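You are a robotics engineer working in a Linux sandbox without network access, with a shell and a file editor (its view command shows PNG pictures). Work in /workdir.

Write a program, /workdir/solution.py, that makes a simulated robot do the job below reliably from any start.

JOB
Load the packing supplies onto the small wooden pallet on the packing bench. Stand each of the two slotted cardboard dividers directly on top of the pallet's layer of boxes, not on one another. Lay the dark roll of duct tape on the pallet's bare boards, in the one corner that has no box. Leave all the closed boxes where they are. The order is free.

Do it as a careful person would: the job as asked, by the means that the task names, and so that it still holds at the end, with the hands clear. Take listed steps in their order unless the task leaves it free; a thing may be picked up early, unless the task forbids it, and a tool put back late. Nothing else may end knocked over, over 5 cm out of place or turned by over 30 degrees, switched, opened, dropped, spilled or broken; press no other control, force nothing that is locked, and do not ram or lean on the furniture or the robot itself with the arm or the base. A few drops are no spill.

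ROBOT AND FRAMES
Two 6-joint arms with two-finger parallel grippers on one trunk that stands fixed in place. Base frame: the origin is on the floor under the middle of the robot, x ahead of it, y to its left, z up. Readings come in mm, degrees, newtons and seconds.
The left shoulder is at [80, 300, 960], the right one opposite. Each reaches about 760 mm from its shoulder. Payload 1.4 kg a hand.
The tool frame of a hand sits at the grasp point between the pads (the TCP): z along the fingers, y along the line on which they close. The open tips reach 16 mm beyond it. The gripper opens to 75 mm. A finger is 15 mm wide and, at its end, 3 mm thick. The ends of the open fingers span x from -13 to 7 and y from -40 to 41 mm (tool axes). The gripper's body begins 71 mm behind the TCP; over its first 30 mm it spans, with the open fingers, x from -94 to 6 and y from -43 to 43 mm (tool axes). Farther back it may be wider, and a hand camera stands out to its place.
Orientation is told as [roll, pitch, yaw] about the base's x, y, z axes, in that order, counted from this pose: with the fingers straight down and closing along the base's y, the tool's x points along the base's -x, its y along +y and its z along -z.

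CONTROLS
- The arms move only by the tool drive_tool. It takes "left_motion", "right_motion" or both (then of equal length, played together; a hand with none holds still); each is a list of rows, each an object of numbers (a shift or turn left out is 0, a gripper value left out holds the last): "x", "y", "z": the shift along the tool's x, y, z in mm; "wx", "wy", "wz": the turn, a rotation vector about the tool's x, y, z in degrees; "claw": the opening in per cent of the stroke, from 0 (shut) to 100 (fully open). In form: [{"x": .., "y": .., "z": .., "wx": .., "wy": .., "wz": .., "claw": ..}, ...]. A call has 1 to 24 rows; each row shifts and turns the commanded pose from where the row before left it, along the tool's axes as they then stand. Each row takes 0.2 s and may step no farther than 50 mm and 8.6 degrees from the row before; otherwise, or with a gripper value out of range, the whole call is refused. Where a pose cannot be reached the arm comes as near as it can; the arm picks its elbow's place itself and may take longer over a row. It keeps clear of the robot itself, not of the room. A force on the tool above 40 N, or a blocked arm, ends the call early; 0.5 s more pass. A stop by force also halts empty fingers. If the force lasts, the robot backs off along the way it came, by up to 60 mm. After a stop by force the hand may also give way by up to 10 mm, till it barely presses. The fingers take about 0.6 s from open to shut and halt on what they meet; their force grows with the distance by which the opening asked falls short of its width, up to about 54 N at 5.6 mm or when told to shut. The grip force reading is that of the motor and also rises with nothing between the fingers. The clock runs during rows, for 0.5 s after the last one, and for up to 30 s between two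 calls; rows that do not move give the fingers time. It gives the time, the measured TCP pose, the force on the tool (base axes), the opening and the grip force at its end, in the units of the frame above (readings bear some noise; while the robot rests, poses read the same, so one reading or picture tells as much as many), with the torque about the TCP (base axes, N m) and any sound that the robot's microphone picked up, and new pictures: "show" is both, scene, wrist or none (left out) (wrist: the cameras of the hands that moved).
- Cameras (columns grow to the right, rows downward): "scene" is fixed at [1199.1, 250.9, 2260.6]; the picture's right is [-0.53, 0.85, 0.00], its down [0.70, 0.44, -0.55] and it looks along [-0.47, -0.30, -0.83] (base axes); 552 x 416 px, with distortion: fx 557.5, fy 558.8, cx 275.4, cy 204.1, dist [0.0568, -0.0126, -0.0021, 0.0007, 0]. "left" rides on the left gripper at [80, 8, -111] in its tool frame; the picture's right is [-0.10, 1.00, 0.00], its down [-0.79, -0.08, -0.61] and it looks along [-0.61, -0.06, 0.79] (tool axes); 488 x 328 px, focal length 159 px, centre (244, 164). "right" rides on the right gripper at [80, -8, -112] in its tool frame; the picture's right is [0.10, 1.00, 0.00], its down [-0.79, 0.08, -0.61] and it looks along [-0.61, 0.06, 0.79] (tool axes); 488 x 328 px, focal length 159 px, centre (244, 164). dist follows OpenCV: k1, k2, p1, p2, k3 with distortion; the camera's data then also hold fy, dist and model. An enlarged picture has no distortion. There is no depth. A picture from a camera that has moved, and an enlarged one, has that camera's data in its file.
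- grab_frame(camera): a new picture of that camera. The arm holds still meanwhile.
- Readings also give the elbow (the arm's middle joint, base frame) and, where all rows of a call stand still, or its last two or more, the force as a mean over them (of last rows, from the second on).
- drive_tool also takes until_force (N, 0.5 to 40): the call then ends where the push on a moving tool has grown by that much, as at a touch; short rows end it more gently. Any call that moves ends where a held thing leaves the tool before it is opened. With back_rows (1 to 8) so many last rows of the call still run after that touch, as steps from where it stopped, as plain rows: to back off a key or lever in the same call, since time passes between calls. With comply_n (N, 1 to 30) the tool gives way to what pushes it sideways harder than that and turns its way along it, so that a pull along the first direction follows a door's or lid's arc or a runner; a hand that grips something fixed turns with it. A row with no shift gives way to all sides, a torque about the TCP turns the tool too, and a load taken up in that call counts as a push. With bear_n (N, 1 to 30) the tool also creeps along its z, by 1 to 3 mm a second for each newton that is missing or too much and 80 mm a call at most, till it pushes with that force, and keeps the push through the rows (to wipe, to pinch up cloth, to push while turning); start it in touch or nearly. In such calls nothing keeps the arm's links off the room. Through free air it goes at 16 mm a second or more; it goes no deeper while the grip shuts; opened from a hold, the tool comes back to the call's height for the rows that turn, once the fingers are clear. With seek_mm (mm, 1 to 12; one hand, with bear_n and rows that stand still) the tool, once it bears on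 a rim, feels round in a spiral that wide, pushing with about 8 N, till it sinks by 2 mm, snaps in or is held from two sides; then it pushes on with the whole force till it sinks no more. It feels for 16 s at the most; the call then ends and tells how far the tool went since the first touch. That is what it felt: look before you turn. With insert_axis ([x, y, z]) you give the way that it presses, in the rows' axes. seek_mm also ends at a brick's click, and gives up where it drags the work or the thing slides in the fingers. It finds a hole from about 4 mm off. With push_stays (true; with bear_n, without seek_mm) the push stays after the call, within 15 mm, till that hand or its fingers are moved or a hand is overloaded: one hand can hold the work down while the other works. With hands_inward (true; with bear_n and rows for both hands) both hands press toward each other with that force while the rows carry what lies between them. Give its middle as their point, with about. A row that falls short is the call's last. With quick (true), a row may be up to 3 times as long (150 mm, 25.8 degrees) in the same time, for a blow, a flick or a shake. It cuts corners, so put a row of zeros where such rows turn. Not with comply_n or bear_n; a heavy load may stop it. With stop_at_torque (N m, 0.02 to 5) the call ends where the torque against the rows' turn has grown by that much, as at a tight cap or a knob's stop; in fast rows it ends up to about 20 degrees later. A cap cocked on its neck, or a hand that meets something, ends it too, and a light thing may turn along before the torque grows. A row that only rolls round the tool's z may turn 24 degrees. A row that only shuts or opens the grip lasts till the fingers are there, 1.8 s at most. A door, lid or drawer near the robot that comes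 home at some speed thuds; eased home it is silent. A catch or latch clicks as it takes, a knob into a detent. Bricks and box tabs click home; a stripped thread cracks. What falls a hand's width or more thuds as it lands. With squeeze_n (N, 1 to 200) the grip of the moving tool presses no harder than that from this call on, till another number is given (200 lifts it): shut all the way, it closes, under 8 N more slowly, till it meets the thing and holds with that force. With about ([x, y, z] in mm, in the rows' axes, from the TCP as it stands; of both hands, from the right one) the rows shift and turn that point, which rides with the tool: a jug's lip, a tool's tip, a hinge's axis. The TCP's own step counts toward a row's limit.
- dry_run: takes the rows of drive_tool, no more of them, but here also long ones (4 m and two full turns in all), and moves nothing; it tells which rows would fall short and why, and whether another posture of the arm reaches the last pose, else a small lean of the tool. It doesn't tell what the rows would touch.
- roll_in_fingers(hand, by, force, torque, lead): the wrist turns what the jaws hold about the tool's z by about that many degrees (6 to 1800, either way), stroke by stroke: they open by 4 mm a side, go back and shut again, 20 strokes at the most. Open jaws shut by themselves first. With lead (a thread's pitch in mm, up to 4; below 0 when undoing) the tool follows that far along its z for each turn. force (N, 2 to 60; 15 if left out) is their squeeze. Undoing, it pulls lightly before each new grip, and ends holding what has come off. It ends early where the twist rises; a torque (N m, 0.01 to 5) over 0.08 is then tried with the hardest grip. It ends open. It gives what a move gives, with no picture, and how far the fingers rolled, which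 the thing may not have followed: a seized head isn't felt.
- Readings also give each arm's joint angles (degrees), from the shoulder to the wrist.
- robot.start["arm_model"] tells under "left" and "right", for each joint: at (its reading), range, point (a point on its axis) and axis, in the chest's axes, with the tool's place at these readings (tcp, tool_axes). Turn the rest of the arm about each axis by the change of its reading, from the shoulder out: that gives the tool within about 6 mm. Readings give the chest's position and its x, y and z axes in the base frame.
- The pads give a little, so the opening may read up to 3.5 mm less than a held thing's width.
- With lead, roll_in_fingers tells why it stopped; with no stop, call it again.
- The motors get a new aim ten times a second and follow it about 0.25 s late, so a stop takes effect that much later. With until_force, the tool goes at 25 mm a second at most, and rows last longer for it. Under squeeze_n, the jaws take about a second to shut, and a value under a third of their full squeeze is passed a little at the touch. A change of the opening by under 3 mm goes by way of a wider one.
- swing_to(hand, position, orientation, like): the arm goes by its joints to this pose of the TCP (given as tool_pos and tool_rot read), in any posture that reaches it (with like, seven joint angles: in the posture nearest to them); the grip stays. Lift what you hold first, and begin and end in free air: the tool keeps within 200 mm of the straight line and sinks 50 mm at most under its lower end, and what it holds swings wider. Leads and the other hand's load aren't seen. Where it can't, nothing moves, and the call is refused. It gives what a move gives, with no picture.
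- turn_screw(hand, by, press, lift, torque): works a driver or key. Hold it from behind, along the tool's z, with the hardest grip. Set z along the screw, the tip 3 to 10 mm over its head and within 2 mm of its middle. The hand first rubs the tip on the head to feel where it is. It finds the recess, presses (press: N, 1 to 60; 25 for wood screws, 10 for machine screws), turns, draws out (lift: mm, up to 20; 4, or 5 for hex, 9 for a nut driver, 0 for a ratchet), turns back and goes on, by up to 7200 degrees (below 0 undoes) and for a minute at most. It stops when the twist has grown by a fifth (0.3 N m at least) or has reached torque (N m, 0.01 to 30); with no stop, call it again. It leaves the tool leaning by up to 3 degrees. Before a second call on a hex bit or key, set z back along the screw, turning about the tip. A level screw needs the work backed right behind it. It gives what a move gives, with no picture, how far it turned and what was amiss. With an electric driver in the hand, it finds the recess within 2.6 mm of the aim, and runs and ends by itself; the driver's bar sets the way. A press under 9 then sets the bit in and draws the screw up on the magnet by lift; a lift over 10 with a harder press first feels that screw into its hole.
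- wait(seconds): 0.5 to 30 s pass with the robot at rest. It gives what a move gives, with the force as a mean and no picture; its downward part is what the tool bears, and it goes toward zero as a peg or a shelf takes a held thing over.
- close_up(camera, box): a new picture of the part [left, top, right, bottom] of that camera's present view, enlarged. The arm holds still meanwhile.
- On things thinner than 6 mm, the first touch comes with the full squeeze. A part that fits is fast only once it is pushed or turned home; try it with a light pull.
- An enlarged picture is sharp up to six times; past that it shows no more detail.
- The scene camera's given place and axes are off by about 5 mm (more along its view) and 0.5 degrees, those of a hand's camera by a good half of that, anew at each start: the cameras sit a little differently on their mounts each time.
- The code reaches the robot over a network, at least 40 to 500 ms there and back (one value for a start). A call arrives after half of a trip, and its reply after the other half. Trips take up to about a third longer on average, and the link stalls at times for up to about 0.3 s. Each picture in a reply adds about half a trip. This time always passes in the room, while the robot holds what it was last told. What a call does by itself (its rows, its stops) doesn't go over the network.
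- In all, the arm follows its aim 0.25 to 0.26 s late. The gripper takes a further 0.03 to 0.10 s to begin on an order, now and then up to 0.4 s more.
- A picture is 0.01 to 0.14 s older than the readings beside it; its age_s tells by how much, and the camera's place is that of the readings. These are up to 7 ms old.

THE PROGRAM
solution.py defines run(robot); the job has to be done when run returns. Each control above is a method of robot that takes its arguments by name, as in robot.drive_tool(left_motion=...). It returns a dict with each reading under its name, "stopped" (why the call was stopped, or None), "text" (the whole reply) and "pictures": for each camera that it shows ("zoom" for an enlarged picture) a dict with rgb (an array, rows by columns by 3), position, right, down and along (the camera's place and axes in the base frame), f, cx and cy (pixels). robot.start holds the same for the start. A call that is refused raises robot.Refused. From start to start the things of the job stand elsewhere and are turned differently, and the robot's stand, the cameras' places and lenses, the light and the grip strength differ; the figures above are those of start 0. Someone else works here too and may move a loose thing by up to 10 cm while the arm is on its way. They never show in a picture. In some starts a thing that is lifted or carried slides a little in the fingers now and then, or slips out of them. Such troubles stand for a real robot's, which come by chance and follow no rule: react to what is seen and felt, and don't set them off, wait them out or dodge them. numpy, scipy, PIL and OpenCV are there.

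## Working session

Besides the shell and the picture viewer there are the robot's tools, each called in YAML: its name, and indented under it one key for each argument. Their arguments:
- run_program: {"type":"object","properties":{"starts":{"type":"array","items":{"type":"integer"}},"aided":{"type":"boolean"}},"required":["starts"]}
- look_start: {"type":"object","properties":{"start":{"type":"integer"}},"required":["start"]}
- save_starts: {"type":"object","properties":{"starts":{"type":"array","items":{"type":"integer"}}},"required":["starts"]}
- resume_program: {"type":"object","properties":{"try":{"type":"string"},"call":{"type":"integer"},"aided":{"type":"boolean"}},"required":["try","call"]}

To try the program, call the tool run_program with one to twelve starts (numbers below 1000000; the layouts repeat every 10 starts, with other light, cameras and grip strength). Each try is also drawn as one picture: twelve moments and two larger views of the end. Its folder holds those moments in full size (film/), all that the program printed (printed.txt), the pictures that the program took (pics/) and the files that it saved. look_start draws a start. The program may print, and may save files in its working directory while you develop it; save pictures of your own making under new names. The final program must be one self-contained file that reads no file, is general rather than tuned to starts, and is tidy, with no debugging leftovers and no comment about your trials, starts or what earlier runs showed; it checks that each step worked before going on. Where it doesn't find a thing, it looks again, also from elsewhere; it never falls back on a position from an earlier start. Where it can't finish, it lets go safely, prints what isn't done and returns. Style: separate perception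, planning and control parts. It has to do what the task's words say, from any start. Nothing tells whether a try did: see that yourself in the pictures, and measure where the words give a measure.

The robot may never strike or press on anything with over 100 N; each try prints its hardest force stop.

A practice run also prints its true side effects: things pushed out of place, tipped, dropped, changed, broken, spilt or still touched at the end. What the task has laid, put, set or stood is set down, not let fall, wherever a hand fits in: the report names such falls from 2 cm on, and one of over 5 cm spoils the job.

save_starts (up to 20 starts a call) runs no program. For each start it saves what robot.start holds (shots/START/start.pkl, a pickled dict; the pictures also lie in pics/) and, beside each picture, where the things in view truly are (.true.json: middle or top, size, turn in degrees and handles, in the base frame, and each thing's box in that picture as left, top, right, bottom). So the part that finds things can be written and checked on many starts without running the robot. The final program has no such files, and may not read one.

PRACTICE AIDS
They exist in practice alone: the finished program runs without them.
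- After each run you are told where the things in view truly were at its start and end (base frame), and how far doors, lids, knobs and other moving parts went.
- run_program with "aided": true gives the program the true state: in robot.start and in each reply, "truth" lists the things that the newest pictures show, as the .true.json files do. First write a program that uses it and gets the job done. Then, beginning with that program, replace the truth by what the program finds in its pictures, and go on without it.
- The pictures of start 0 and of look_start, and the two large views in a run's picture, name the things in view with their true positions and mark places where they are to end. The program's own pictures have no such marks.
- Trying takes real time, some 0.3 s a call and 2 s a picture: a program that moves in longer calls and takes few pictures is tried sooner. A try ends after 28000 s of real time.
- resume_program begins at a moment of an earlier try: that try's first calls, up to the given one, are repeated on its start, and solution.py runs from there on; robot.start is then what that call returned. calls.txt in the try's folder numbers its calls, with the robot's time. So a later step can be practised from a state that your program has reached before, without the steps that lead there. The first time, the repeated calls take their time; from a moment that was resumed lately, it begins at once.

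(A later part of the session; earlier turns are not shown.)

```bash
cd /workdir; cat > dev/kin.py <<'EOF'
import numpy as np, pickle
from scipy.spatial.transform import Rotation as Rot
from scipy.optimize import least_squares
HOME=np.diag([-1.,1,-1])
def rpy2R(r): return Rot.from_euler('xyz',r,degrees=True).as_matrix()@HOME
def R2rpy(R): return Rot.from_matrix(R@HOME).as_euler('xyz',degrees=True)
def rot(axis,deg):
    a=np.radians(deg); x,y,z=axis; K=np.array([[0,-z,y],[z,0,-x],[-y,x,0]])
    return np.eye(3)+np.sin(a)*K+(1-np.cos(a))*K@K
class Arm:
    def __init__(s,start,side):
        m=start['arm_model'][side]; idx=[0,1,3,4,5,6]
        c=np.array(start['chest position'])
        s.at=np.array(m['at'])[idx]; s.rng=np.array(m['range'])[idx]
        s.pt=np.array(m['point'])[idx]+c; s.ax=np.array(m['axis'])[idx]; s.ax/=np.linalg.norm(s.ax,axis=1)[:,None]
        s.tcp=np.array(m['tcp'])+c; s.R0=Rot.from_matrix(np.array(m['tool_axes']).T).as_matrix()
    def fk(s,q,full=False):
        R=np.eye(3); t=np.zeros(3); P=[];A=[]
        for i in range(6):
            P.append(R@s.pt[i]+t); A.append(R@s.ax[i])
            Ri=rot(s.ax[i],q[i]-s.at[i]); t=R@(s.pt[i]-Ri@s.pt[i])+t; R=R@Ri
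        p=R@s.tcp+t
        return (p,R@s.R0,np.array(P),np.array(A)) if full else (p,R@s.R0)
    def ik(s,p,R,q0=None,margin=3):
        q=np.array(s.at if q0 is None else q0,float)
        lo,hi=s.rng[:,0]+margin,s.rng[:,1]-margin
        for it in range(60):
            pp,RR,P,A=s.fk(q,True)
            e=np.r_[p-pp,200*Rot.from_matrix(R@RR.T).as_rotvec()]
            if np.linalg.norm(e)<0.05: break
            J=np.vstack([np.cross(A,pp-P).T,200*A.T])
            dq=np.degrees(J.T@np.linalg.solve(J@J.T+100*np.eye(6),e))
            dq*=min(1,20/np.abs(dq).max())
            q=np.clip(q+dq,lo,hi)
        return q,np.linalg.norm(e)
def tool(az,tilt,roll=0):
    return rot([0,0,1],az)@rot([0,1,0],-tilt)@HOME@rot([0,0,1],roll)
EOF
cat > dev/t1.py <<'EOF'
from kin import *
s=pickle.load(open('../shots/0/start.pkl','rb'))
L,Rr=Arm(s,'left'),Arm(s,'right')
np.set_printoptions(precision=0,suppress=True)
def rep(arm,p,az,name):
    out=[]
    for t in range(0,100,5):
        q,e=arm.ik(np.array(p,float),tool(az,t))
        if e<1: out.append((t,q))
    print(name,p,az,[o[0] for o in out][:1],[o[0] for o in out][-1:],out[0][1] if out else '',out[-1][1] if out else '')
for p in [(730,110,1005),(776,155,1005),(743,185,1005),(682,155,1005)]:
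    az=np.degrees(np.arctan2(p[1]-300,p[0]-60))
    for d in (-15,0,15): rep(L,p,round(az+d),'L tape')
for p in [(450,139,1135),(450,189,1135),(500,139,1135)]:
    for az in (0,): rep(Rr,p,az,'R div up')
for p in [(520,80,1135),(520,130,1135),(570,80,1135)]:
    for az in (90,): rep(Rr,p,az,'R div up long')
for p in [(460,221,1135),(510,221,1135),(410,221,1135),(460,221,985),(510,221,985),(410,221,985)]:
    rep(L,p,0,'L div')
for p in [(620,-85,1195),(670,-85,1195),(570,-85,1195)]:
    for az in (0,-20,-45,-90): rep(L,p,az,'L place')
for p in [(620,-165,1195),(670,-165,1195),(500,-400,1195)]:
    for az in (0,): rep(Rr,p,az,'R place')
EOF
cd dev; python3 t1.py
```

```text
L tape (730, 110, 1005) -31 [70] [95] [12. 57. 41. 13. 72. -7.] [ 11.  52.  74. -41.  70.   2.]
L tape (730, 110, 1005) -16 [65] [95] [16. 62. 28. 25. 90. -0.] [ 16.  50.  77. -43.  90.   0.]
L tape (730, 110, 1005) -1 [70] [95] [ 20.  57.  41.  13. 107.   7.] [ 20.  52.  74. -41. 109.  -2.]
L tape (776, 155, 1005) -26 [80] [95] [ 8. 63. 37. -0. 72. -3.] [  7.  61.  57. -33.  71.   2.]
L tape (776, 155, 1005) -11 [75] [95] [12. 66. 28. 11. 91.  0.] [ 12.  59.  61. -35.  91.  -0.]
L tape (776, 155, 1005) 4 [80] [95] [ 16.  64.  37.   0. 109.   4.] [ 16.  61.  57. -33. 110.  -2.]
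L tape (743, 185, 1005) -25 [65] [95] [ 6. 66. 20. 31. 73. -8.] [  5.  51.  76. -42.  70.   2.]
L tape (743, 185, 1005) -10 [65] [95] [ 9. 59. 33. 23. 90. -0.] [  9.  49.  79. -43.  89.   0.]
L tape (743, 185, 1005) 5 [65] [95] [ 13.  64.  23.  29. 106.   8.] [ 14.  51.  76. -42. 109.  -2.]
L tape (682, 155, 1005) -28 [55] [95] [ 10.  52.  39.  35.  75. -11.] [  8.  40.  96. -51.  70.   2.]
L tape (682, 155, 1005) -13 [55] [95] [13. 49. 44. 32. 90.  0.] [ 13.  39.  98. -52.  90.  -0.]
L tape (682, 155, 1005) 2 [55] [95] [ 16.  52.  39.  36. 105.  11.] [ 18.  40.  96. -51. 110.  -2.]
R div up (450, 139, 1135) 0 [75] [95] [ 61.  46.  31.  42. 148.  25.] [ 63.  34.  76. -31. 153. -10.]
R div up (450, 189, 1135) 0 [85] [95] [ 65.  53.  30.  19. 155.  11.] [ 66.  47.  56. -24. 155. -11.]
R div up (500, 139, 1135) 0 [80] [95] [ 57.  49.  32.  27. 146.  15.] [ 58.  40.  66. -25. 148.  -8.]
R div up long (520, 80, 1135) 90 [80] [95] [ 26.  45.  38.  29.  28. -20.] [ 25.  38.  70. -30.  25.  11.]
R div up long (520, 130, 1135) 90 [85] [95] [30. 48. 39. 12. 31. -8.] [ 30.  44.  59. -24.  30.   9.]
R div up long (570, 80, 1135) 90 [90] [95] [23. 55. 34.  1. 23.  0.] [ 22.  52.  46. -21.  23.  12.]
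L div (460, 221, 1135) 0 [35] [95] [13. 18. 50. 78. 97. 11.] [ 19. -22. 136. -30. 109.  -2.]
L div (510, 221, 1135) 0 [40] [95] [12. 26. 41. 73. 98.  9.] [ 16. -10. 128. -33. 106.  -1.]
L div (410, 221, 1135) 0 [30] [95] [15. 12. 56. 83. 97. 13.] [ 24. -34. 143. -24. 114.  -2.]
L div (460, 221, 985) 0 [10] [95] [11. 32. 61. 77. 92. 11.] [ 19.   4. 158. -78. 109.  -2.]
L div (510, 221, 985) 0 [15] [95] [10. 42. 46. 78. 93. 10.] [ 16.  13. 147. -75. 106.  -1.]
L div (410, 221, 985) 0 [0] [95] [11. 30. 65. 85. 90. 11.] [ 24.  -6. 168. -78. 114.  -2.]
L place (620, -85, 1195) 0 [] []  
L place (620, -85, 1195) -20 [90] [95] [ 39.  48.  32.  10. 109.   0.] [ 39.  43.  46.  -4. 109.  -2.]
L place (620, -85, 1195) -45 [90] [95] [31. 46. 36.  8. 76.  0.] [31. 42. 48. -5. 76.  1.]
L place (620, -85, 1195) -90 [] []  
L place (670, -85, 1195) 0 [] []  
L place (670, -85, 1195) -20 [] []  
L place (670, -85, 1195) -45 [] []  
L place (670, -85, 1195) -90 [] []  
L place (570, -85, 1195) 0 [90] [95] [ 48.  45.  37.   8. 138.   0.] [ 49.  42.  49.  -8. 138.  -6.]
L place (570, -85, 1195) -20 [80] [95] [ 42.  44.  28.  29. 112.   4.] [ 43.  31.  66. -12. 113.  -2.]
L place (570, -85, 1195) -45 [80] [95] [35. 40. 36. 24. 80. -2.] [ 34.  29.  69. -13.  79.   1.]
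L place (570, -85, 1195) -90 [] []  
R place (620, -165, 1195) 0 [70] [95] [ 18.  31.  40.  39. 107.   6.] [ 19.  15.  89. -19. 109.  -2.]
R place (670, -165, 1195) 0 [75] [95] [ 16.  49.  14.  43. 106.   4.] [ 17.  26.  73. -14. 107.  -2.]
R place (500, -400, 1195) 0 [50] [95] [-16.  23.  34.  74.  78. -11.] [-20. -13. 116. -19.  70.   2.]
```

```bash
cd /workdir; cat > solution.py <<'EOF'
import numpy as np, pickle
def run(robot):
    out={}
    r=robot.close_up(camera='scene',box=[340,215,480,345]); print(r['text']); print({k:(v if k!='rgb' else v.shape) for k,v in r['pictures']['zoom'].items()}); print(r.keys())
    r=robot.close_up(camera='scene',box=[305,315,397,384])
    r=robot.close_up(camera='scene',box=[195,45,287,130])
    r=robot.close_up(camera='right',box=[160,110,322,230]); print({k:(v if k!='rgb' else v.shape) for k,v in r['pictures']['zoom'].items()})
    for i in range(3):
        r=robot.drive_tool(left_motion=[{'z':-20}]*2); print(r['left_tool_pos'],r['left_tool_rot'],r['left_contact_force'],r['time_s'])
    for i in range(3):
        r=robot.drive_tool(left_motion=[{'z':0}]*2); print(r['left_tool_pos'],r['left_tool_rot'],r['left_contact_force'],r['time_s'])
    for i in range(5):
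        r=robot.drive_tool(left_motion=[{'z':1}]); print(r['left_tool_pos'],r['left_tool_rot'],r['left_contact_force'],r['time_s'])
    print(r['text'])
    r=robot.swing_to(hand='right',position=[380,-300,1250],orientation=[0,-70,0]); print(r['text'])
    r=robot.grab_frame(camera='right')
    r=robot.grab_frame(camera='scene')
    r=robot.close_up(camera='scene',box=[195,45,347,165])
    r=robot.swing_to(hand='left',position=[380,250,1250],orientation=[0,-45,0]); print(r['text'])
    r=robot.grab_frame(camera='left')
    r=robot.grab_frame(camera='scene')
    r=robot.dry_run(left_motion=[{'z':500}]); print(r)
EOF
```

```text
(no output)
```

run_program:
  starts: [0]
  aided: true

```text
start 0: the program crashed; ended at 13 s after 20 calls; force stops 0; side effects: none; picture: runs/002_start0/film.png
truly, at the start (base frame, mm): small cardboard divider middle [520.0, 180.0, 1085.0], turned -90.0 degrees; pallet stack top [610.0, -300.0, 1070.0], turned -90.0 degrees; small cardboard divider middle [520.0, 179.0, 935.0], turned -90.0 degrees; duct tape middle [730.0, 151.0, 994.0], turned -3.0 degrees; free pallet corner top [475.0, -100.0, 960.0], turned -90.0 degrees; cardboard box middle [476.0, -498.0, 1015.0], turned -90.0 degrees; cardboard box middle [476.0, -300.0, 1015.0], turned -90.0 degrees; cardboard box middle [610.0, -498.0, 1015.0], turned -90.0 degrees; cardboard box middle [610.0, -300.0, 1015.0], turned -91.0 degrees; small wooden pallet middle [610.0, -300.0, 910.0], turned -90.0 degrees
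truly, at the end (base frame, mm): small cardboard divider middle [520.0, 180.0, 1085.0], turned -90.0 degrees; pallet stack top [610.0, -300.0, 1070.0], turned -90.0 degrees; small cardboard divider middle [520.0, 179.0, 935.0], turned -90.0 degrees; duct tape middle [730.0, 151.0, 994.0], turned -3.0 degrees; free pallet corner top [475.0, -100.0, 960.0], turned -90.0 degrees; cardboard box middle [476.0, -300.0, 1015.0], turned -90.0 degrees; cardboard box middle [476.0, -498.0, 1015.0], turned -90.0 degrees; cardboard box middle [610.0, -300.0, 1015.0], turned -91.0 degrees; cardboard box middle [610.0, -498.0, 1015.0], turned -90.0 degrees; cardboard box middle [610.0, -102.0, 1015.0], turned -90.0 degrees; small wooden pallet middle [610.0, -300.0, 910.0], turned -90.0 degrees; cardboard box middle [744.0, -300.0, 1015.0], turned -91.0 degrees
] 4.5
[305.5, 299.9, 1033.6] [0.4, -0.2, -0.6] [1.2, 0.0, 0.7] 5.5
[305.5, 299.9, 1033.6] [0.4, -0.2, -0.6] [1.9, -0.8, -0.3] 6.6
[305.6, 300.0, 1033.6] [0.4, -0.2, -0.6] [2.0, 0.4, 0.7] 7.5
[306.5, 299.9, 1032.9] [0.4, -0.4, -0.6] [2.6, -1.3, 2.3] 8.3
[305.3, 300.2, 1031.4] [0.4, -0.3, -0.6] [3.2, -0.8, 2.6] 9.2
[306.2, 300.0, 1029.9] [0.4, -0.4, -0.6] [1.6, -1.2, 0.2] 10.0
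[306.5, 299.7, 1029.2] [0.4, -0.4, -0.7] [0.5, -0.1, 0.1] 10.9
time_s: 10.9
left_tool_pos: [306.5, 299.7, 1029.2]
left_tool_rot: [0.4, -0.4, -0.7]
left_contact_force: [0.5, -0.1, 0.1]
left_ft_torque: [-0.03, -0.01, -0.05]
left_opening: 74.9
left_finger_force: 0.1
left_joint angles: [0.4, 4.5, 0.0, 88.6, 86.5, 90.4, -0.3]
left_elbow: [100.9, 300.1, 1223.2]
right_tool_pos: [237.3, -461.8, 1034.5]
right_tool_rot: [-0.2, -0.2, -0.2]
right_contact_force: [1.0, -0.1, 0.4]
right_ft_torque: [0.02, 0.02, -0.01]
right_opening: 74.9
right_finger_force: 0.0
right_joint angles: [-36.2, 1.3, 0.0, 90.8, 87.7, 90.0, -35.9]
right_elbow: [81.0, -315.1, 1224.0]
left joints allow a turn about the tool's z of: [120.0, -120.0]
chest position: [0.0, 0.1, 960.0]
chest axes: [[1.0, 0.0, 0.0], [0.0, 1.0, 0.0], [0.0, 0.0, 1.0]]
time_s: 12.2
left_tool_pos: [306.4, 300.0, 1029.2]
left_tool_rot: [0.4, -0.4, -0.6]
left_contact_force: [2.8, -0.7, 0.7]
left_ft_torque: [0.0, 0.02, 0.04]
left_opening: 74.9
left_finger_force: 0.0
left_joint angles: [0.3, 4.5, 0.0, 88.6, 86.5, 90.4, -0.3]
left_elbow: [100.9, 300.1, 1223.2]
right_tool_pos: [379.0, -300.9, 1253.2]
right_tool_rot: [0.0, -70.7, -0.2]
right_contact_force: [-1.0, -2.1, 1.2]
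right_ft_torque: [-0.05, 0.0, 0.03]
right_opening: 74.9
right_finger_force: 0.0
right_joint angles: [-0.1, -22.2, 0.0, 83.7, 47.8, 90.0, 0.0]
right_elbow: [-20.1, -300.0, 1203.9]
chest position: [0.0, 0.1, 960.0]
chest axes: [[1.0, 0.0, 0.0], [0.0, 1.0, 0.0], [0.0, 0.0, 1.0]]
Traceback (most recent call last):
  File "solution.py", line 19, in run
    r=robot.swing_to(hand='left',position=[380,250,1250],orientation=[0,-45,0]); print(r['text'])
Refused: it found no way there; nothing moved
```

```bash
cd /workdir; cat > dev/mont.py <<'EOF'
import cv2,sys,numpy as np,os
def mont(ims,out,cols=3,scale=1.0,names=None):
    H=max(i.shape[0] for i in ims);W=max(i.shape[1] for i in ims)
    rows=-(-len(ims)//cols); M=np.zeros((rows*H,cols*W,3),np.uint8)
    for k,i in enumerate(ims):
        y,x=k//cols*H,k%cols*W; M[y:y+i.shape[0],x:x+i.shape[1]]=i
        if names: cv2.putText(M,names[k],(x+4,y+16),0,.5,(0,255,255),1)
    if scale!=1: M=cv2.resize(M,None,fx=scale,fy=scale,interpolation=cv2.INTER_AREA if scale<1 else cv2.INTER_CUBIC)
    cv2.imwrite(out,M)
if __name__=='__main__':
    fs=sys.argv[3:]
    mont([cv2.imread(f) for f in fs],'/workdir/dev/v.png',int(sys.argv[1]),float(sys.argv[2]),[f.split('/')[-3][-12:]+' '+os.path.basename(f)[:-4] for f in fs])
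EOF
R=runs/002_start0/pics; python3 dev/mont.py 3 1 $R/00[1-4]_zoom.png $R/019_right.png $R/020_scene.png; cat $R/001_zoom.json; cat $R/004_zoom.json; wc runs/002_start0/printed.txt; head -c 1500 runs/002_start0/printed.txt | head -12
```

```text
{"position": [1199.1, 250.9, 2260.6], "right": [-0.5345, 0.8452, 0.0], "down": [0.7032, 0.4447, -0.5548], "along": [-0.4689, -0.2965, -0.832], "f": 1798.9, "cx": -155.4, "cy": -35.2, "age_s": 0.029}{"position": [156.4, -468.0, 1145.4], "right": [-0.0934, 0.9956, -0.0048], "down": [0.7854, 0.0766, 0.6143], "along": [0.612, 0.0536, -0.7891], "f": 434.2, "cx": 252.2, "cy": 147.6, "age_s": 0.039}  67  442 3400 runs/002_start0/printed.txt
3.23 times; it has an f, cx and cy of its own
{'position': array([1199.1,  250.9, 2260.6]), 'right': array([-0.5345,  0.8452,  0.    ]), 'down': array([ 0.7032,  0.4447, -0.5548]), 'along': array([-0.4689, -0.2965, -0.832 ]), 'f': 1798.9, 'cx': -155.4, 'cy': -35.2, 'age_s': 0.029, 'rgb': (417, 552, 3)}
dict_keys(['stopped', 'text', '3.23 times; it has an f, cx and cy of its own', 'truth', 'pictures'])
{'position': array([ 156.4, -468. , 1145.4]), 'right': array([-0.0934,  0.9956, -0.0048]), 'down': array([0.7854, 0.0766, 0.6143]), 'along': array([ 0.612 ,  0.0536, -0.7891]), 'f': 434.2, 'cx': 252.2, 'cy': 147.6, 'age_s': 0.039, 'rgb': (328, 488, 3)}
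[305.4, 299.8, 1033.2] [0.4, 0.0, -0.6] [-0.7, -0.1, -1.7] 1.7
[305.4, 299.8, 1033.3] [0.4, 0.0, -0.6] [-0.3, -0.5, -0.6] 2.6
[305.5, 299.9, 1033.6] [0.4, -0.2, -0.6] [2.0, 0.7, 0.6] 3.4
[305.5, 299.9, 1033.6] [0.4, -0.2, -0.6] [2.0, 1.0, 0.3] 4.5
[305.5, 299.9, 1033.6] [0.4, -0.2, -0.6] [1.2, 0.0, 0.7] 5.5
[305.5, 299.9, 1033.6] [0.4, -0.2, -0.6] [1.9, -0.8, -0.3] 6.6
[305.6, 300.0, 1033.6] [0.4, -0.2, -0.6] [2.0, 0.4, 0.7] 7.5
[306.5, 299.9, 1032.9] [0.4, -0.4, -0.6] [2.6, -1.3, 2.3] 8.3
```

View /workdir/dev/v.png

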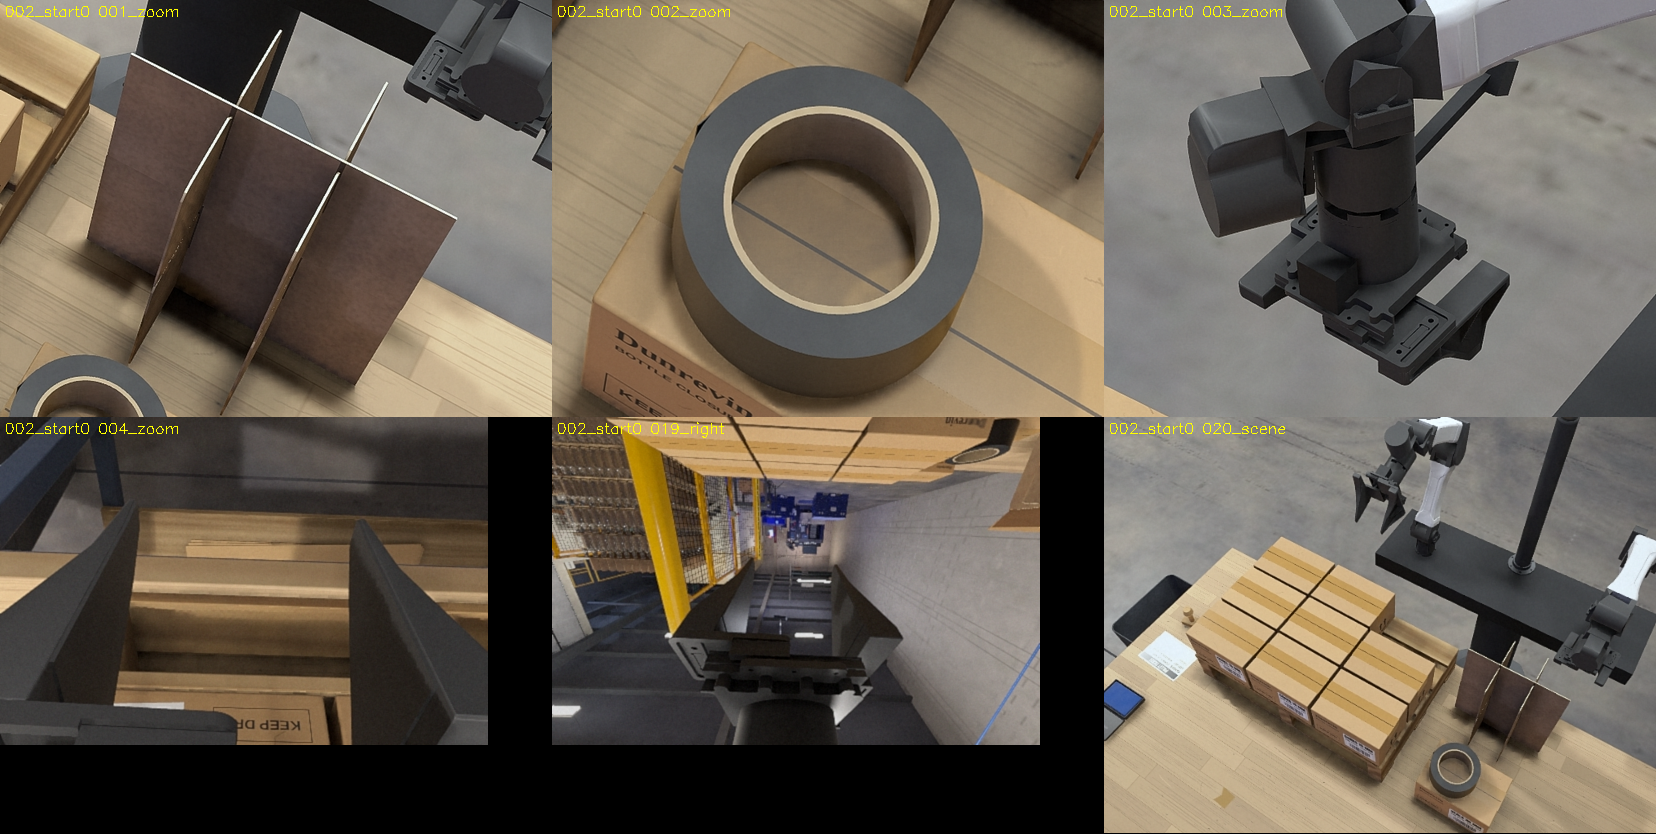

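```bash
cd /workdir; cat > dev/base0.py <<'EOF'
def unit(v): v=np.asarray(v,float); return v/np.linalg.norm(v)
class Cam:
    def __init__(s,p):
        s.rgb=p.get('rgb'); s.pos=np.array(p['position'],float)
        s.R=Rot.from_matrix(np.array([p['right'],p['down'],p['along']]).T).as_matrix()
        s.f=p['f']; s.fy=p.get('fy',p['f']); s.c=np.array([p['cx'],p['cy']]); s.d=np.array(p.get('dist',np.zeros(5)))
    def proj(s,P):
        q=(np.asarray(P,float)-s.pos)@s.R; x=q[...,0]/q[...,2]; y=q[...,1]/q[...,2]; r=x*x+y*y; k1,k2,p1,p2,k3=s.d
        g=1+r*(k1+r*(k2+r*k3))
        return np.stack([s.f*(x*g+2*p1*x*y+p2*(r+2*x*x)),s.fy*(y*g+p1*(r+2*y*y)+2*p2*x*y)],-1)+s.c
class X:
    def __init__(s,robot):
        s.r=robot; s.last=robot.start; s.arm={h:Arm(robot.start,h) for h in('left','right')}; s.log=[]; s.scene=Cam(robot.start['pictures']['scene'])
        s.truth=robot.start.get('truth')
    def pose(s,h): return np.array(s.last[h+'_tool_pos']),rpy2R(s.last[h+'_tool_rot'])
    def q(s,h): return np.array(s.last[h+'_joint angles'])[[0,1,3,4,5,6]]
    def say(s,h,tag=''):
        r=s.last; print(tag,h,r[h+'_tool_pos'],r[h+'_tool_rot'],'F',r[h+'_contact_force'],'op',r[h+'_opening'],r[h+'_finger_force'],'q',s.q(h).round(),r['stopped'] or '')
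    def follow(s,h,poses,**kw):
        p,R=s.pose(h); rows=[]
        for pp,RR in poses:
            d=R.T@(pp-p); w=Rot.from_matrix(R.T@RR).as_rotvec(degrees=True)
            rows.append(dict(zip(['x','y','z','wx','wy','wz'],map(float,np.r_[d,w])))); p,R=pp,RR
        for i in range(0,len(rows),24):
            s.last=s.r.drive_tool(**{h+'_motion':rows[i:i+24]},**kw)
            if s.last['stopped']: print('STOP',s.last['stopped']); break
    def line(s,h,p1,R1=None,step=25,**kw):
        p,R=s.pose(h); p1=np.array(p1,float); R1=R if R1 is None else R1
        w=Rot.from_matrix(R.T@R1).as_rotvec(); n=int(max(np.linalg.norm(p1-p)/step,np.degrees(np.linalg.norm(w))/6))+1
        s.follow(h,[(p+(p1-p)*t,R@Rot.from_rotvec(w*t).as_matrix()) for t in np.arange(1,n+1)/n],**kw)
    def joints(s,h,q1):
        q=s.q(h); q1=np.array(q1,float); n=int(np.abs(q1-q).sum()/6)+1
        s.follow(h,[s.arm[h].fk(q+(q1-q)*t) for t in np.arange(1,n+1)/n])
    def goto(s,h,p,R):
        q,e=s.arm[h].ik(np.array(p,float),R,[0,0,90,0,90,0])
        if e>1: print('unreachable',p,e)
        s.joints(h,q); s.line(h,p,R)
    def claw(s,h,v,**kw): s.last=s.r.drive_tool(**{h+'_motion':[{'claw':v}]},**kw)
    def keep(s,r,h,tag):
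        s.log.append(dict(tag=tag,hand=h,pic=list(r['pictures'].values())[0],last={k:v for k,v in s.last.items() if k not in('pictures','text')},truth=r.get('truth')))
        pickle.dump(s.log,open('log.pkl','wb')); return r
    def grab(s,h,tag=''): return s.keep(s.r.grab_frame(camera=h),h,tag)
    def zoom(s,h,box,tag=''): return s.keep(s.r.close_up(camera=h,box=box),h,tag)
    def szoom(s,p,half=110,tag=''):
        u=s.scene.proj(p); k=half*s.scene.f/np.linalg.norm(p-s.scene.pos)
        b=[int(max(0,u[0]-k*1.32)),int(max(0,u[1]-k)),int(min(552,u[0]+k*1.32)),int(min(416,u[1]+k))]
        return s.zoom('scene',b,tag)
    def things(s,name,r=None):
        t=(r or s.r.start)['truth']
        t=t['things'] if isinstance(t,dict) else t
        return [o for o in t if o['name']==name]
EOF
cat > dev/e1.py <<'EOF'
def run(robot):
    x=X(robot); print(str(robot.start['truth'])[:200])
    D=sorted(x.things('small cardboard divider'),key=lambda o:-o['centre'][2]); d=np.array(D[0]['centre'])
    pal=np.array(x.things('pallet stack')[0]['top'])
    x.joints('left',[0,-30,110,60,90,0]); x.joints('left',[-40,-40,110,30,90,0]); x.say('left')
    x.joints('right',[-36,-30,100,60,90,0]); x.say('right')
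    x.goto('right',[400,-300,1250],tool(0,60)); x.say('right'); x.grab('right','layer')
    R=tool(0,88)
    g=d+[-55,-41,45]
    x.goto('right',g+[-130,0,60],R); x.say('right'); x.grab('right','pre'); x.zoom('right',[122,0,366,164],'pre')
    x.line('right',g+[-60,0,0],R); x.say('right'); x.grab('right','pre2');x.szoom(g,150)
    x.line('right',g,R,step=10); x.say('right'); x.grab('right','at'); x.szoom(g,100)
    x.claw('right',0); x.say('right'); r=x.szoom(g,100); print(x.things('small cardboard divider',r))
    x.line('right',g+[-20,-40,90],R,step=15); x.say('right'); x.grab('right','lift'); r=x.grab('scene'); print(x.things('small cardboard divider',r))
    t=pal+[60,-150,75]+[-55,-41,45]
    x.line('right',t+[0,0,30],R); x.say('right'); x.grab('right','over'); r=x.grab('scene'); print(x.things('small cardboard divider',r))
    for i in range(10):
        p,_=x.pose('right'); x.last=robot.drive_tool(right_motion=[{'x':2.5},{'x':2.5}]); x.say('right')
    r=x.grab('scene'); print(x.things('small cardboard divider',r))
    x.claw('right',60); x.say('right')
    x.line('right',t+[-120,0,30],R); r=x.grab('scene'); print(x.things('small cardboard divider',r))
EOF
cat dev/kin.py dev/base0.py dev/e1.py > solution.py
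```

```text
(no output)
```

run_program:
  starts: [0]
  aided: true

```text
start 0: the program ran to its end; ended at 58 s after 40 calls; force stops 0; side effects: none; picture: runs/003_start0/film.png
truly, at the start (base frame, mm): small cardboard divider middle [520.0, 180.0, 1085.0], turned -90.0 degrees; pallet stack top [610.0, -300.0, 1070.0], turned -90.0 degrees; small cardboard divider middle [520.0, 179.0, 935.0], turned -90.0 degrees; duct tape middle [730.0, 151.0, 994.0], turned -3.0 degrees; free pallet corner top [475.0, -100.0, 960.0], turned -90.0 degrees; cardboard box middle [476.0, -498.0, 1015.0], turned -90.0 degrees; cardboard box middle [476.0, -300.0, 1015.0], turned -90.0 degrees; cardboard box middle [610.0, -498.0, 1015.0], turned -90.0 degrees; cardboard box middle [610.0, -300.0, 1015.0], turned -91.0 degrees; small wooden pallet middle [610.0, -300.0, 910.0], turned -90.0 degrees
truly, at the end (base frame, mm): small cardboard divider middle [673.0, -450.0, 1145.0], turned -90.0 degrees; pallet stack top [610.0, -300.0, 1070.0], turned -90.0 degrees; small cardboard divider middle [519.0, 179.0, 935.0], turned -90.0 degrees; duct tape middle [730.0, 151.0, 994.0], turned -3.0 degrees; free pallet corner top [475.0, -100.0, 960.0], turned -90.0 degrees; cardboard box middle [476.0, -498.0, 1015.0], turned -90.0 degrees; cardboard box middle [610.0, -498.0, 1015.0], turned -90.0 degrees; cardboard box middle [476.0, -300.0, 1015.0], turned -90.0 degrees; cardboard box middle [610.0, -300.0, 1015.0], turned -91.0 degrees; cardboard box middle [744.0, -498.0, 1015.0], turned -90.0 degrees; cardboard box middle [744.0, -300.0, 1015.0], turned -91.0 degrees; small wooden pallet middle [610.0, -300.0, 910.0], turned -90.0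 degrees; cardboard box middle [610.0, -102.0, 1015.0], turned -90.0 degrees
, 'centre': [519.0, 179.0, 935.0], 'size': [246.0, 164.0, 150.0], 'yaw': -90.0, 'tilt': 0, 'foot_top_z': [859.0, 1011.0]}]
 right [610.9, -495.9, 1213.3] [44.5, -87.5, -45.1] F [-8.8, 4.4, -6.7] op 0.8 54.0 q [-27.  21.  70.   2.  64.   1.] 
[{'name': 'small cardboard divider', 'centre': [669.0, -450.0, 1173.0], 'size': [246.0, 164.0, 150.0], 'yaw': -91.0, 'tilt': 7, 'foot_top_z': [1080.0, 1266.0]}, {'name': 'small cardboard divider', 'centre': [519.0, 179.0, 935.0], 'size': [246.0, 164.0, 150.0], 'yaw': -90.0, 'tilt': 0, 'foot_top_z': [859.0, 1011.0]}]
 right [611.6, -496.0, 1209.4] [43.0, -87.3, -43.6] F [-0.2, 0.6, 1.5] op 0.8 53.7 q [-27.  21.  70.   1.  64.   1.] 
 right [612.1, -496.6, 1202.6] [41.4, -87.0, -42.0] F [1.5, -0.2, 1.0] op 0.8 54.5 q [-27.  21.  72.   0.  64.   1.] 
 right [613.8, -496.5, 1198.0] [44.5, -87.5, -45.0] F [0.6, 0.9, 0.0] op 0.8 54.2 q [-27.  21.  73.  -2.  64.   1.] 
 right [613.9, -497.6, 1196.9] [51.3, -88.1, -51.8] F [3.4, -1.5, 3.1] op 0.8 54.0 q [-27.  20.  74.  -4.  64.   1.] 
 right [613.9, -497.1, 1195.9] [64.8, -88.7, -65.3] F [4.1, -2.9, 2.7] op 0.8 53.8 q [-27.  20.  76.  -5.  64.   1.] 
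 right [613.2, -496.7, 1194.6] [97.9, -89.2, -98.4] F [4.0, -2.3, 3.8] op 0.8 53.9 q [-27.  20.  77.  -7.  64.   1.] 
 right [613.1, -497.0, 1193.2] [142.5, -89.1, -143.0] F [5.2, -0.7, 4.4] op 0.8 54.0 q [-27.  20.  78.  -9.  64.   1.] 
 right [613.2, -496.8, 1192.0] [167.5, -88.8, -168.0] F [5.0, -2.2, 4.6] op 0.8 53.7 q [-27.  19.  80. -10.  64.   1.] 
 right [612.4, -496.4, 1190.7] [-178.5, -88.2, 178.0] F [3.6, -1.9, 4.5] op 0.8 54.4 q [-27.  19.  81. -12.  64.   1.] 
 right [612.5, -496.3, 1189.5] [-172.1, -87.6, 171.7] F [2.9, -1.7, 4.4] op 0.8 54.0 q [-27.  19.  82. -13.  64.   1.] 
[{'name': 'small cardboard divider', 'centre': [673.0, -452.0, 1152.0], 'size': [246.0, 164.0, 150.0], 'yaw': -91.0, 'tilt': 3, 'foot_top_z': [1070.0, 1234.0]}, {'name': 'small cardboard divider', 'centre': [519.0, 179.0, 935.0], 'size': [246.0, 164.0, 150.0], 'yaw': -90.0, 'tilt': 0, 'foot_top_z': [859.0, 1011.0]}]
 right [611.0, -495.0, 1175.5] [90.5, -89.0, -90.6] F [0.4, 0.3, 0.8] op 45.0 0.1 q [-27.  19.  83. -12.  63.   1.] 
[{'name': 'small cardboard divider', 'centre': [673.0, -450.0, 1145.0], 'size': [246.0, 164.0, 150.0], 'yaw': -90.0, 'tilt': 0, 'foot_top_z': [1069.0, 1221.0]}, {'name': 'small cardboard divider', 'centre': [519.0, 179.0, 935.0], 'size': [246.0, 164.0, 150.0], 'yaw': -90.0, 'tilt': 0, 'foot_top_z': [859.0, 1011.0]}]
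```

```bash
cd /workdir; R=runs/003_start0; head -14 $R/printed.txt | cut -c1-330; python3 dev/mont.py 4 0.85 $(ls $R/pics/*.png | tail -n +4 | head -12)
```

```text
[{'name': 'small cardboard divider', 'centre': [520.0, 180.0, 1085.0], 'size': [246.0, 164.0, 150.0], 'yaw': -90.0, 'tilt': 0, 'foot_top_z': [1010.0, 1160.0]}, {'name': 'pallet stack', 'top': [610.0, 
 left [280.7, 484.8, 1214.9] [-1.0, -79.6, 40.9] F [1.1, -0.4, -2.1] op 74.9 0.1 q [-40. -40. 110.  30.  90.   0.] 
 right [265.1, -448.9, 1141.1] [-0.5, -49.5, -35.3] F [0.5, -1.8, 1.7] op 74.9 0.1 q [-36. -30.  99.  61.  90.  -0.] 
 right [400.1, -299.8, 1250.6] [0.0, -59.8, -0.1] F [-2.8, 0.6, -7.7] op 74.9 0.2 q [ 0. -8. 63. 64. 90.  0.] 
 right [334.2, 139.8, 1193.6] [34.4, -87.9, -34.2] F [-0.7, -1.9, 0.0] op 74.9 0.1 q [ 76.  25.  67.   5. 166.   8.] 
 right [403.4, 139.9, 1131.4] [5.5, -88.4, -5.9] F [0.1, 1.0, 1.5] op 74.9 0.1 q [ 68.  29.  76. -10. 158.   4.] 
 right [464.5, 138.7, 1126.3] [-7.5, -88.0, 7.7] F [-6.4, -9.6, -2.8] op 74.9 0.1 q [ 61.  36.  67.  -8. 151.   3.] 
 right [464.5, 138.0, 1127.9] [-23.3, -87.6, 23.3] F [-1.8, -2.1, -0.4] op 0.8 54.3 q [ 61.  36.  66.  -7. 151.   3.] 
[{'name': 'small cardboard divider', 'centre': [521.0, 181.0, 1087.0], 'size': [246.0, 164.0, 150.0], 'yaw': -91.0, 'tilt': 1, 'foot_top_z': [1010.0, 1165.0]}, {'name': 'small cardboard divider', 'centre': [520.0, 180.0, 935.0], 'size': [246.0, 164.0, 150.0], 'yaw': -90.0, 'tilt': 0, 'foot_top_z': [859.0, 1011.0]}]
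 right [448.2, 105.2, 1199.2] [-32.0, -86.5, 32.2] F [-1.9, -2.4, -4.8] op 0.8 54.1 q [ 61.  29.  59.   8. 151.   4.] 
[{'name': 'small cardboard divider', 'centre': [503.0, 150.0, 1157.0], 'size': [246.0, 164.0, 150.0], 'yaw': -90.0, 'tilt': 1, 'foot_top_z': [1080.0, 1234.0]}, {'name': 'small cardboard divider', 'centre': [519.0, 179.0, 935.0], 'size': [246.0, 164.0, 150.0], 'yaw': -90.0, 'tilt': 0, 'foot_top_z': [859.0, 1011.0]}]
 right [610.9, -495.9, 1213.3] [44.5, -87.5, -45.1] F [-8.8, 4.4, -6.7] op 0.8 54.0 q [-27.  21.  70.   2.  64.   1.] 
[{'name': 'small cardboard divider', 'centre': [669.0, -450.0, 1173.0], 'size': [246.0, 164.0, 150.0], 'yaw': -91.0, 'tilt': 7, 'foot_top_z': [1080.0, 1266.0]}, {'name': 'small cardboard divider', 'centre': [519.0, 179.0, 935.0], 'size': [246.0, 164.0, 150.0], 'yaw': -90.0, 'tilt': 0, 'foot_top_z': [859.0, 1011.0]}]
 right [611.6, -496.0, 1209.4] [43.0, -87.3, -43.6] F [-0.2, 0.6, 1.5] op 0.8 53.7 q [-27.  21.  70.   1.  64.   1.] 
```

View /workdir/dev/v.png

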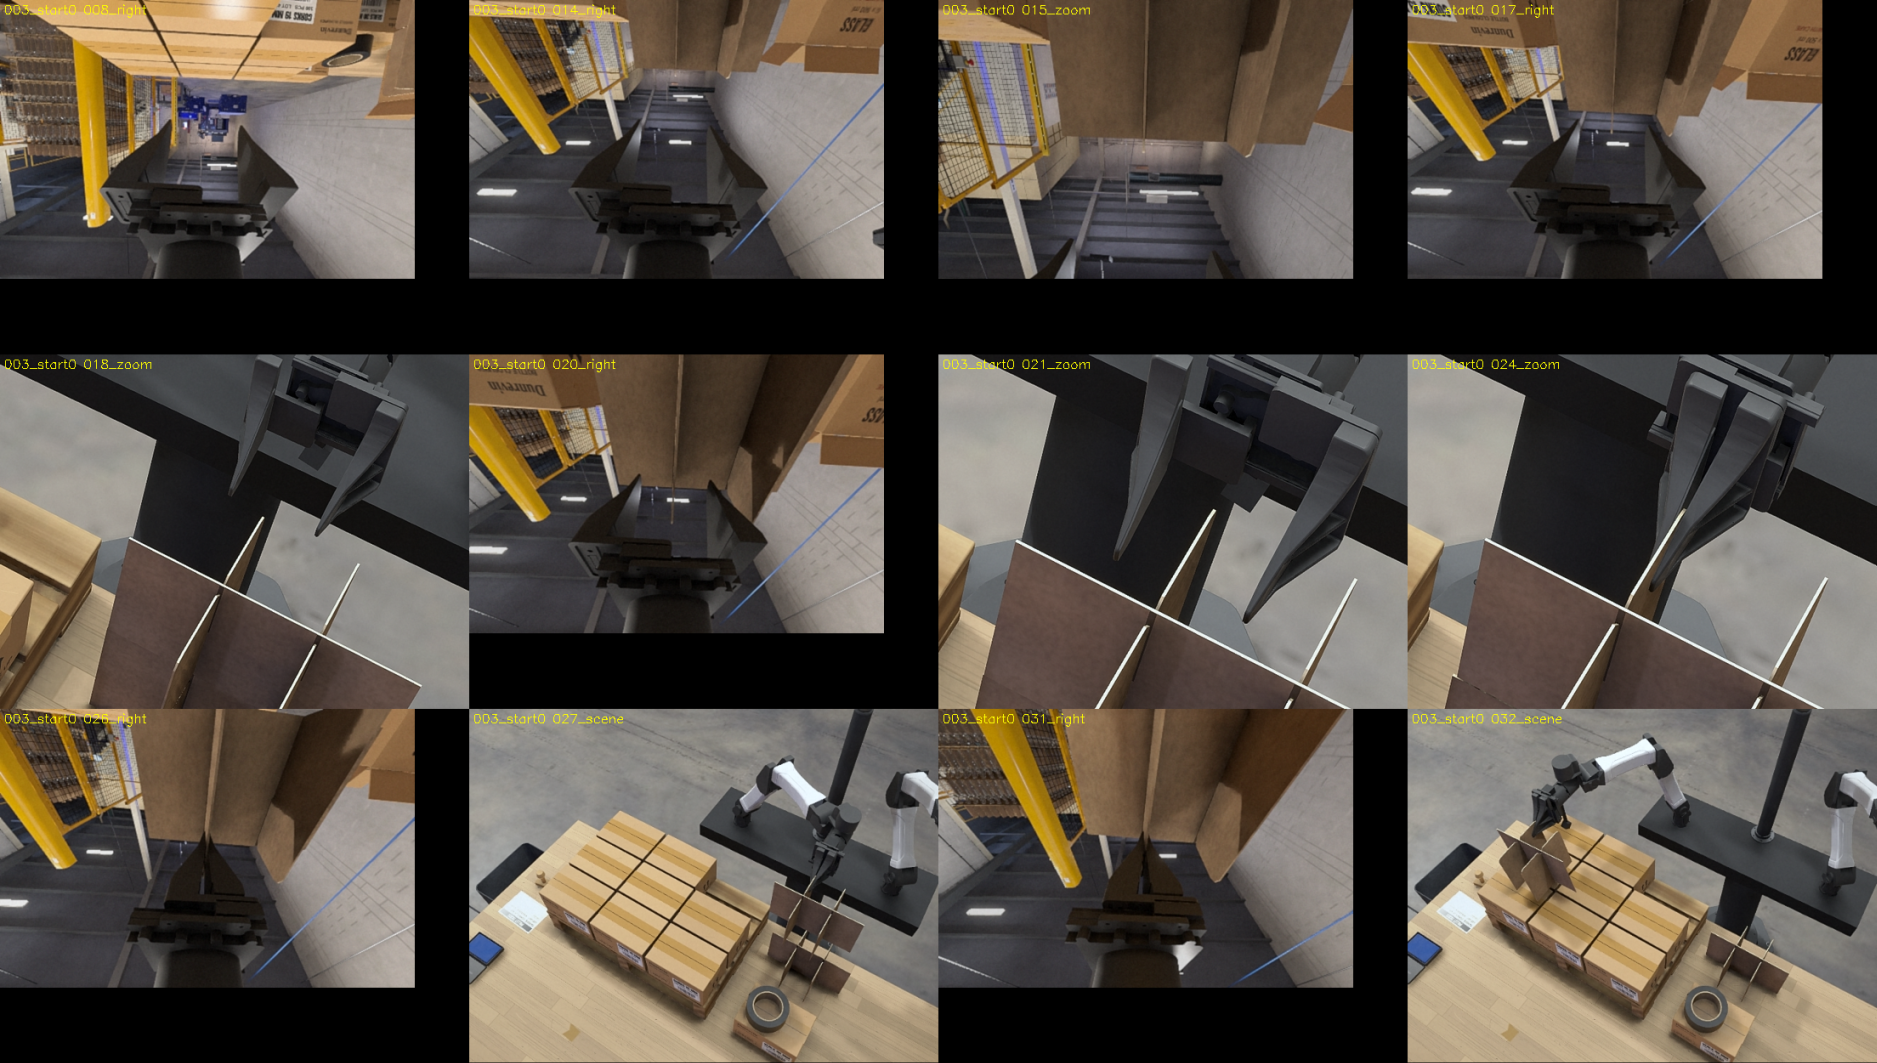

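```bash
cd /workdir; cat > dev/e2.py <<'EOF'
def show(x,r,name):
    print('   TRUE',[(o['centre'],o['yaw'],o['tilt']) for o in x.things(name,r)])
def run(robot):
    x=X(robot); DV='small cardboard divider'
    D=sorted(x.things(DV),key=lambda o:-o['centre'][2])
    pal=np.array(x.things('pallet stack')[0]['top']); tp=np.array(x.things('duct tape')[0]['centre'])
    x.joints('left',[0,-30,110,60,90,0]); x.joints('left',[-40,-40,110,30,90,0])
    x.joints('right',[-36,-30,100,60,90,0])
    x.goto('right',[400,-300,1250],tool(0,60))
    for k in (0,1):
        d=np.array(D[k]['centre']); R=tool(0,88 if k==0 else 75)
        g=d+[-55,-41,50]
        if k==1: x.goto('right',[330,60,1180],R)
        x.goto('right',g+[-130,0,60],R); x.grab('right','pre')
        x.line('right',g+[-60,0,10],R); x.grab('right','pre2')
        x.line('right',g,R,step=10); x.say('right'); x.grab('right','at')
        x.claw('right',0); x.say('right'); show(x,x.szoom(g,150),DV)
        x.line('right',g+[0,0,30],R,step=15); x.say('right'); x.grab('right','lift'); show(x,x.szoom(g,150),DV)
        x.line('right',[g[0]-20,g[1]-40,1235],R,step=15); x.say('right'); x.grab('right','lift'); show(x,x.grab('scene'),DV)
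        t=pal+[60,-150+k*280,75]+[-55,-41,50]
        x.line('right',t+[0,0,35],R); x.say('right'); x.grab('right','over'); show(x,x.szoom(t,200),DV)
        x.line('right',t+[0,0,-15],R,step=5); x.say('right');  show(x,x.szoom(t,200),DV)
        x.claw('right',60)
        x.line('right',t+[-120,0,30],R); show(x,x.grab('scene'),DV)
    x.goto('right',[300,-400,1250],tool(-20,70))
    az=np.degrees(np.arctan2(tp[1]-48-300,tp[0]-60)); R=tool(az,66); fw=rot([0,0,1],az)@[1,0,0]; lt=rot([0,0,1],az)@[0,1,0]
    g=tp-lt*46+[0,0,24]
    x.goto('left',g-fw*100+[0,0,120],tool(az,55)); x.say('left'); x.grab('left','tape0'); x.zoom('left',[163,0,325,110],'tape0')
    x.line('left',g-fw*30+[0,0,70],R); x.say('left'); x.grab('left','tape1'); x.zoom('left',[163,20,325,130],'tape1')
    x.claw('left',65)
    x.line('left',g+[0,0,20],R); x.say('left'); x.grab('left','tape2'); x.zoom('left',[163,70,325,180],'tape2'); x.szoom(g,90)
EOF
cat dev/kin.py dev/base0.py dev/e2.py > solution.py
```

```text
(no output)
```

run_program:
  starts: [0]
  aided: true

```text
start 0: the program ran to its end; ended at 113 s after 72 calls; force stops 0; side effects: none; picture: runs/004_start0/film.png
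truly, at the start (base frame, mm): small cardboard divider middle [520.0, 180.0, 1085.0], turned -90.0 degrees; pallet stack top [610.0, -300.0, 1070.0], turned -90.0 degrees; small cardboard divider middle [520.0, 179.0, 935.0], turned -90.0 degrees; duct tape middle [730.0, 151.0, 994.0], turned -3.0 degrees; free pallet corner top [475.0, -100.0, 960.0], turned -90.0 degrees; cardboard box middle [476.0, -498.0, 1015.0], turned -90.0 degrees; cardboard box middle [476.0, -300.0, 1015.0], turned -90.0 degrees; cardboard box middle [610.0, -498.0, 1015.0], turned -90.0 degrees; cardboard box middle [610.0, -300.0, 1015.0], turned -91.0 degrees; small wooden pallet middle [610.0, -300.0, 910.0], turned -90.0 degrees
truly, at the end (base frame, mm): small cardboard divider middle [674.0, -450.0, 1145.0], turned -90.0 degrees; pallet stack top [610.0, -300.0, 1070.0], turned -90.0 degrees; small cardboard divider middle [557.0, 224.0, 935.0], turned -93.0 degrees; duct tape middle [730.0, 151.0, 994.0], turned -3.0 degrees; free pallet corner top [475.0, -100.0, 960.0], turned -90.0 degrees; cardboard box middle [730.0, 180.0, 915.0], turned -90.0 degrees; cardboard box middle [744.0, -102.0, 1015.0], turned -89.0 degrees; cardboard box middle [610.0, -102.0, 1015.0], turned -90.0 degrees; cardboard box middle [476.0, -498.0, 1015.0], turned -90.0 degrees; cardboard box middle [476.0, -300.0, 1015.0], turned -90.0 degrees; cardboard box middle [610.0, -498.0, 1015.0], turned -90.0 degrees; cardboard box middle [610.0, -300.0, 1015.0], turned -91.0 degrees; cardboard box middle [1072.0, 250.0, 915.0], turned -90.0 degrees; cardboard box middle [744.0, -300.0, 1015.0], turned -91.0 degrees; small wooden pallet middle [610.0, -300.0, 910.0], turned -90.0 degrees
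([520.0, 180.0, 935.0], -90.0, 0)]
 right [465.4, 139.0, 1157.2] [-15.4, -87.4, 15.6] F [-3.6, -7.2, -3.6] op 0.8 53.7 q [ 61.  37.  56.   2. 151.   4.] 
   TRUE [([520.0, 183.0, 1110.0], -90.0, 2), ([519.0, 180.0, 935.0], -90.0, 0)]
 right [447.9, 104.5, 1222.0] [-17.6, -87.0, 17.6] F [4.9, 10.1, 5.6] op 0.8 54.4 q [ 61.  31.  50.  15. 151.   4.] 
   TRUE [([498.0, 150.0, 1172.0], -91.0, 5), ([519.0, 180.0, 935.0], -90.0, 0)]
 right [610.4, -495.0, 1221.1] [52.7, -87.1, -53.0] F [-5.5, 4.1, -3.8] op 0.8 53.6 q [-27.  21.  67.   4.  63.   1.] 
   TRUE [([667.0, -448.0, 1174.0], -91.0, 8), ([519.0, 180.0, 935.0], -90.0, 0)]
 right [618.1, -494.0, 1197.3] [-116.4, -88.6, 116.5] F [7.4, -4.2, 5.0] op 0.8 54.3 q [-26.  20.  76.  -7.  64.  -1.] 
   TRUE [([675.0, -452.0, 1150.0], -91.0, 3), ([519.0, 180.0, 935.0], -90.0, 0)]
   TRUE [([674.0, -450.0, 1145.0], -90.0, 0), ([519.0, 180.0, 935.0], -90.0, 0)]
 right [464.8, 134.6, 981.6] [-1.3, -74.9, 1.2] F [-4.3, -5.2, -0.9] op 44.7 0.1 q [ 60.  41.  76.   2. 146.  24.] 
 right [465.7, 136.3, 983.7] [-0.3, -75.0, 0.2] F [-2.2, -2.1, 0.7] op 0.0 36.7 q [ 60.  41.  75.   2. 146.  24.] 
   TRUE [([674.0, -450.0, 1145.0], -90.0, 0), ([557.0, 224.0, 935.0], -93.0, 0)]
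 right [466.1, 138.7, 1004.2] [-3.1, -74.5, 3.0] F [-2.2, -5.3, -2.3] op 0.0 36.7 q [ 60.  41.  70.   8. 146.  24.] 
   TRUE [([674.0, -450.0, 1145.0], -90.0, 0), ([557.0, 224.0, 935.0], -93.0, 0)]
 right [448.9, 104.3, 1188.1] [2.6, -75.4, -2.5] F [-2.3, -3.8, -2.3] op 0.0 36.4 q [ 59.  46.  18.  53. 146.  24.] 
   TRUE [([674.0, -450.0, 1145.0], -90.0, 0), ([557.0, 224.0, 935.0], -93.0, 0)]
 right [613.8, -207.8, 1231.5] [-0.5, -75.0, 0.2] F [-9.6, -2.4, -8.9] op 0.0 36.7 q [ 13.  25.  45.  35. 103.   3.] 
   TRUE [([674.0, -450.0, 1145.0], -90.0, 0), ([557.0, 224.0, 935.0], -93.0, 0)]
 right [619.6, -210.0, 1170.5] [-0.9, -73.7, 0.9] F [6.5, 2.2, 3.9] op 0.0 36.5 q [ 12.  20.  67.  20. 102.   3.] 
   TRUE [([674.0, -450.0, 1145.0], -90.0, 0), ([557.0, 224.0, 935.0], -93.0, 0)]
   TRUE [([674.0, -450.0, 1145.0], -90.0, 0), ([557.0, 224.0, 935.0], -93.0, 0)]
unreachable [ 621.08508529  135.07701807 1138.        ] 11.210091064166592
 left [615.8, 139.2, 1135.4] [0.7, -56.4, -16.8] F [1.1, 0.8, 0.3] op 74.9 0.0 q [16. 44. 21. 58. 90. -0.] 
 left [685.8, 116.3, 1087.5] [0.1, -65.2, -16.5] F [-14.0, 3.4, -6.3] op 74.9 0.1 q [16. 49. 33. 33. 90.  0.] 
 left [716.3, 105.5, 1041.3] [0.1, -66.0, -16.8] F [-0.9, 0.6, 2.1] op 48.9 0.0 q [16. 58. 28. 28. 90. -0.]
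```

```bash
cd /workdir; R=runs/004_start0; ls $R/pics/*.png | xargs -n1 basename | tr '\n' ' '; python3 dev/mont.py 4 0.85 $(ls $R/pics/*.png | tail -n +14 | head -4) $(ls $R/pics/*.png | tail -n 8)
```

```text
000_left.png 000_right.png 000_scene.png 013_right.png 015_right.png 017_right.png 020_zoom.png 022_right.png 023_zoom.png 025_right.png 026_scene.png 030_right.png 031_zoom.png 033_zoom.png 037_scene.png 047_right.png 049_right.png 051_right.png 054_zoom.png 056_right.png 057_zoom.png 060_right.png 061_scene.png 063_right.png 064_zoom.png 067_zoom.png 070_scene.png 079_left.png 080_zoom.png 082_left.png 083_zoom.png 086_left.png 087_zoom.png 088_zoom.png 
```

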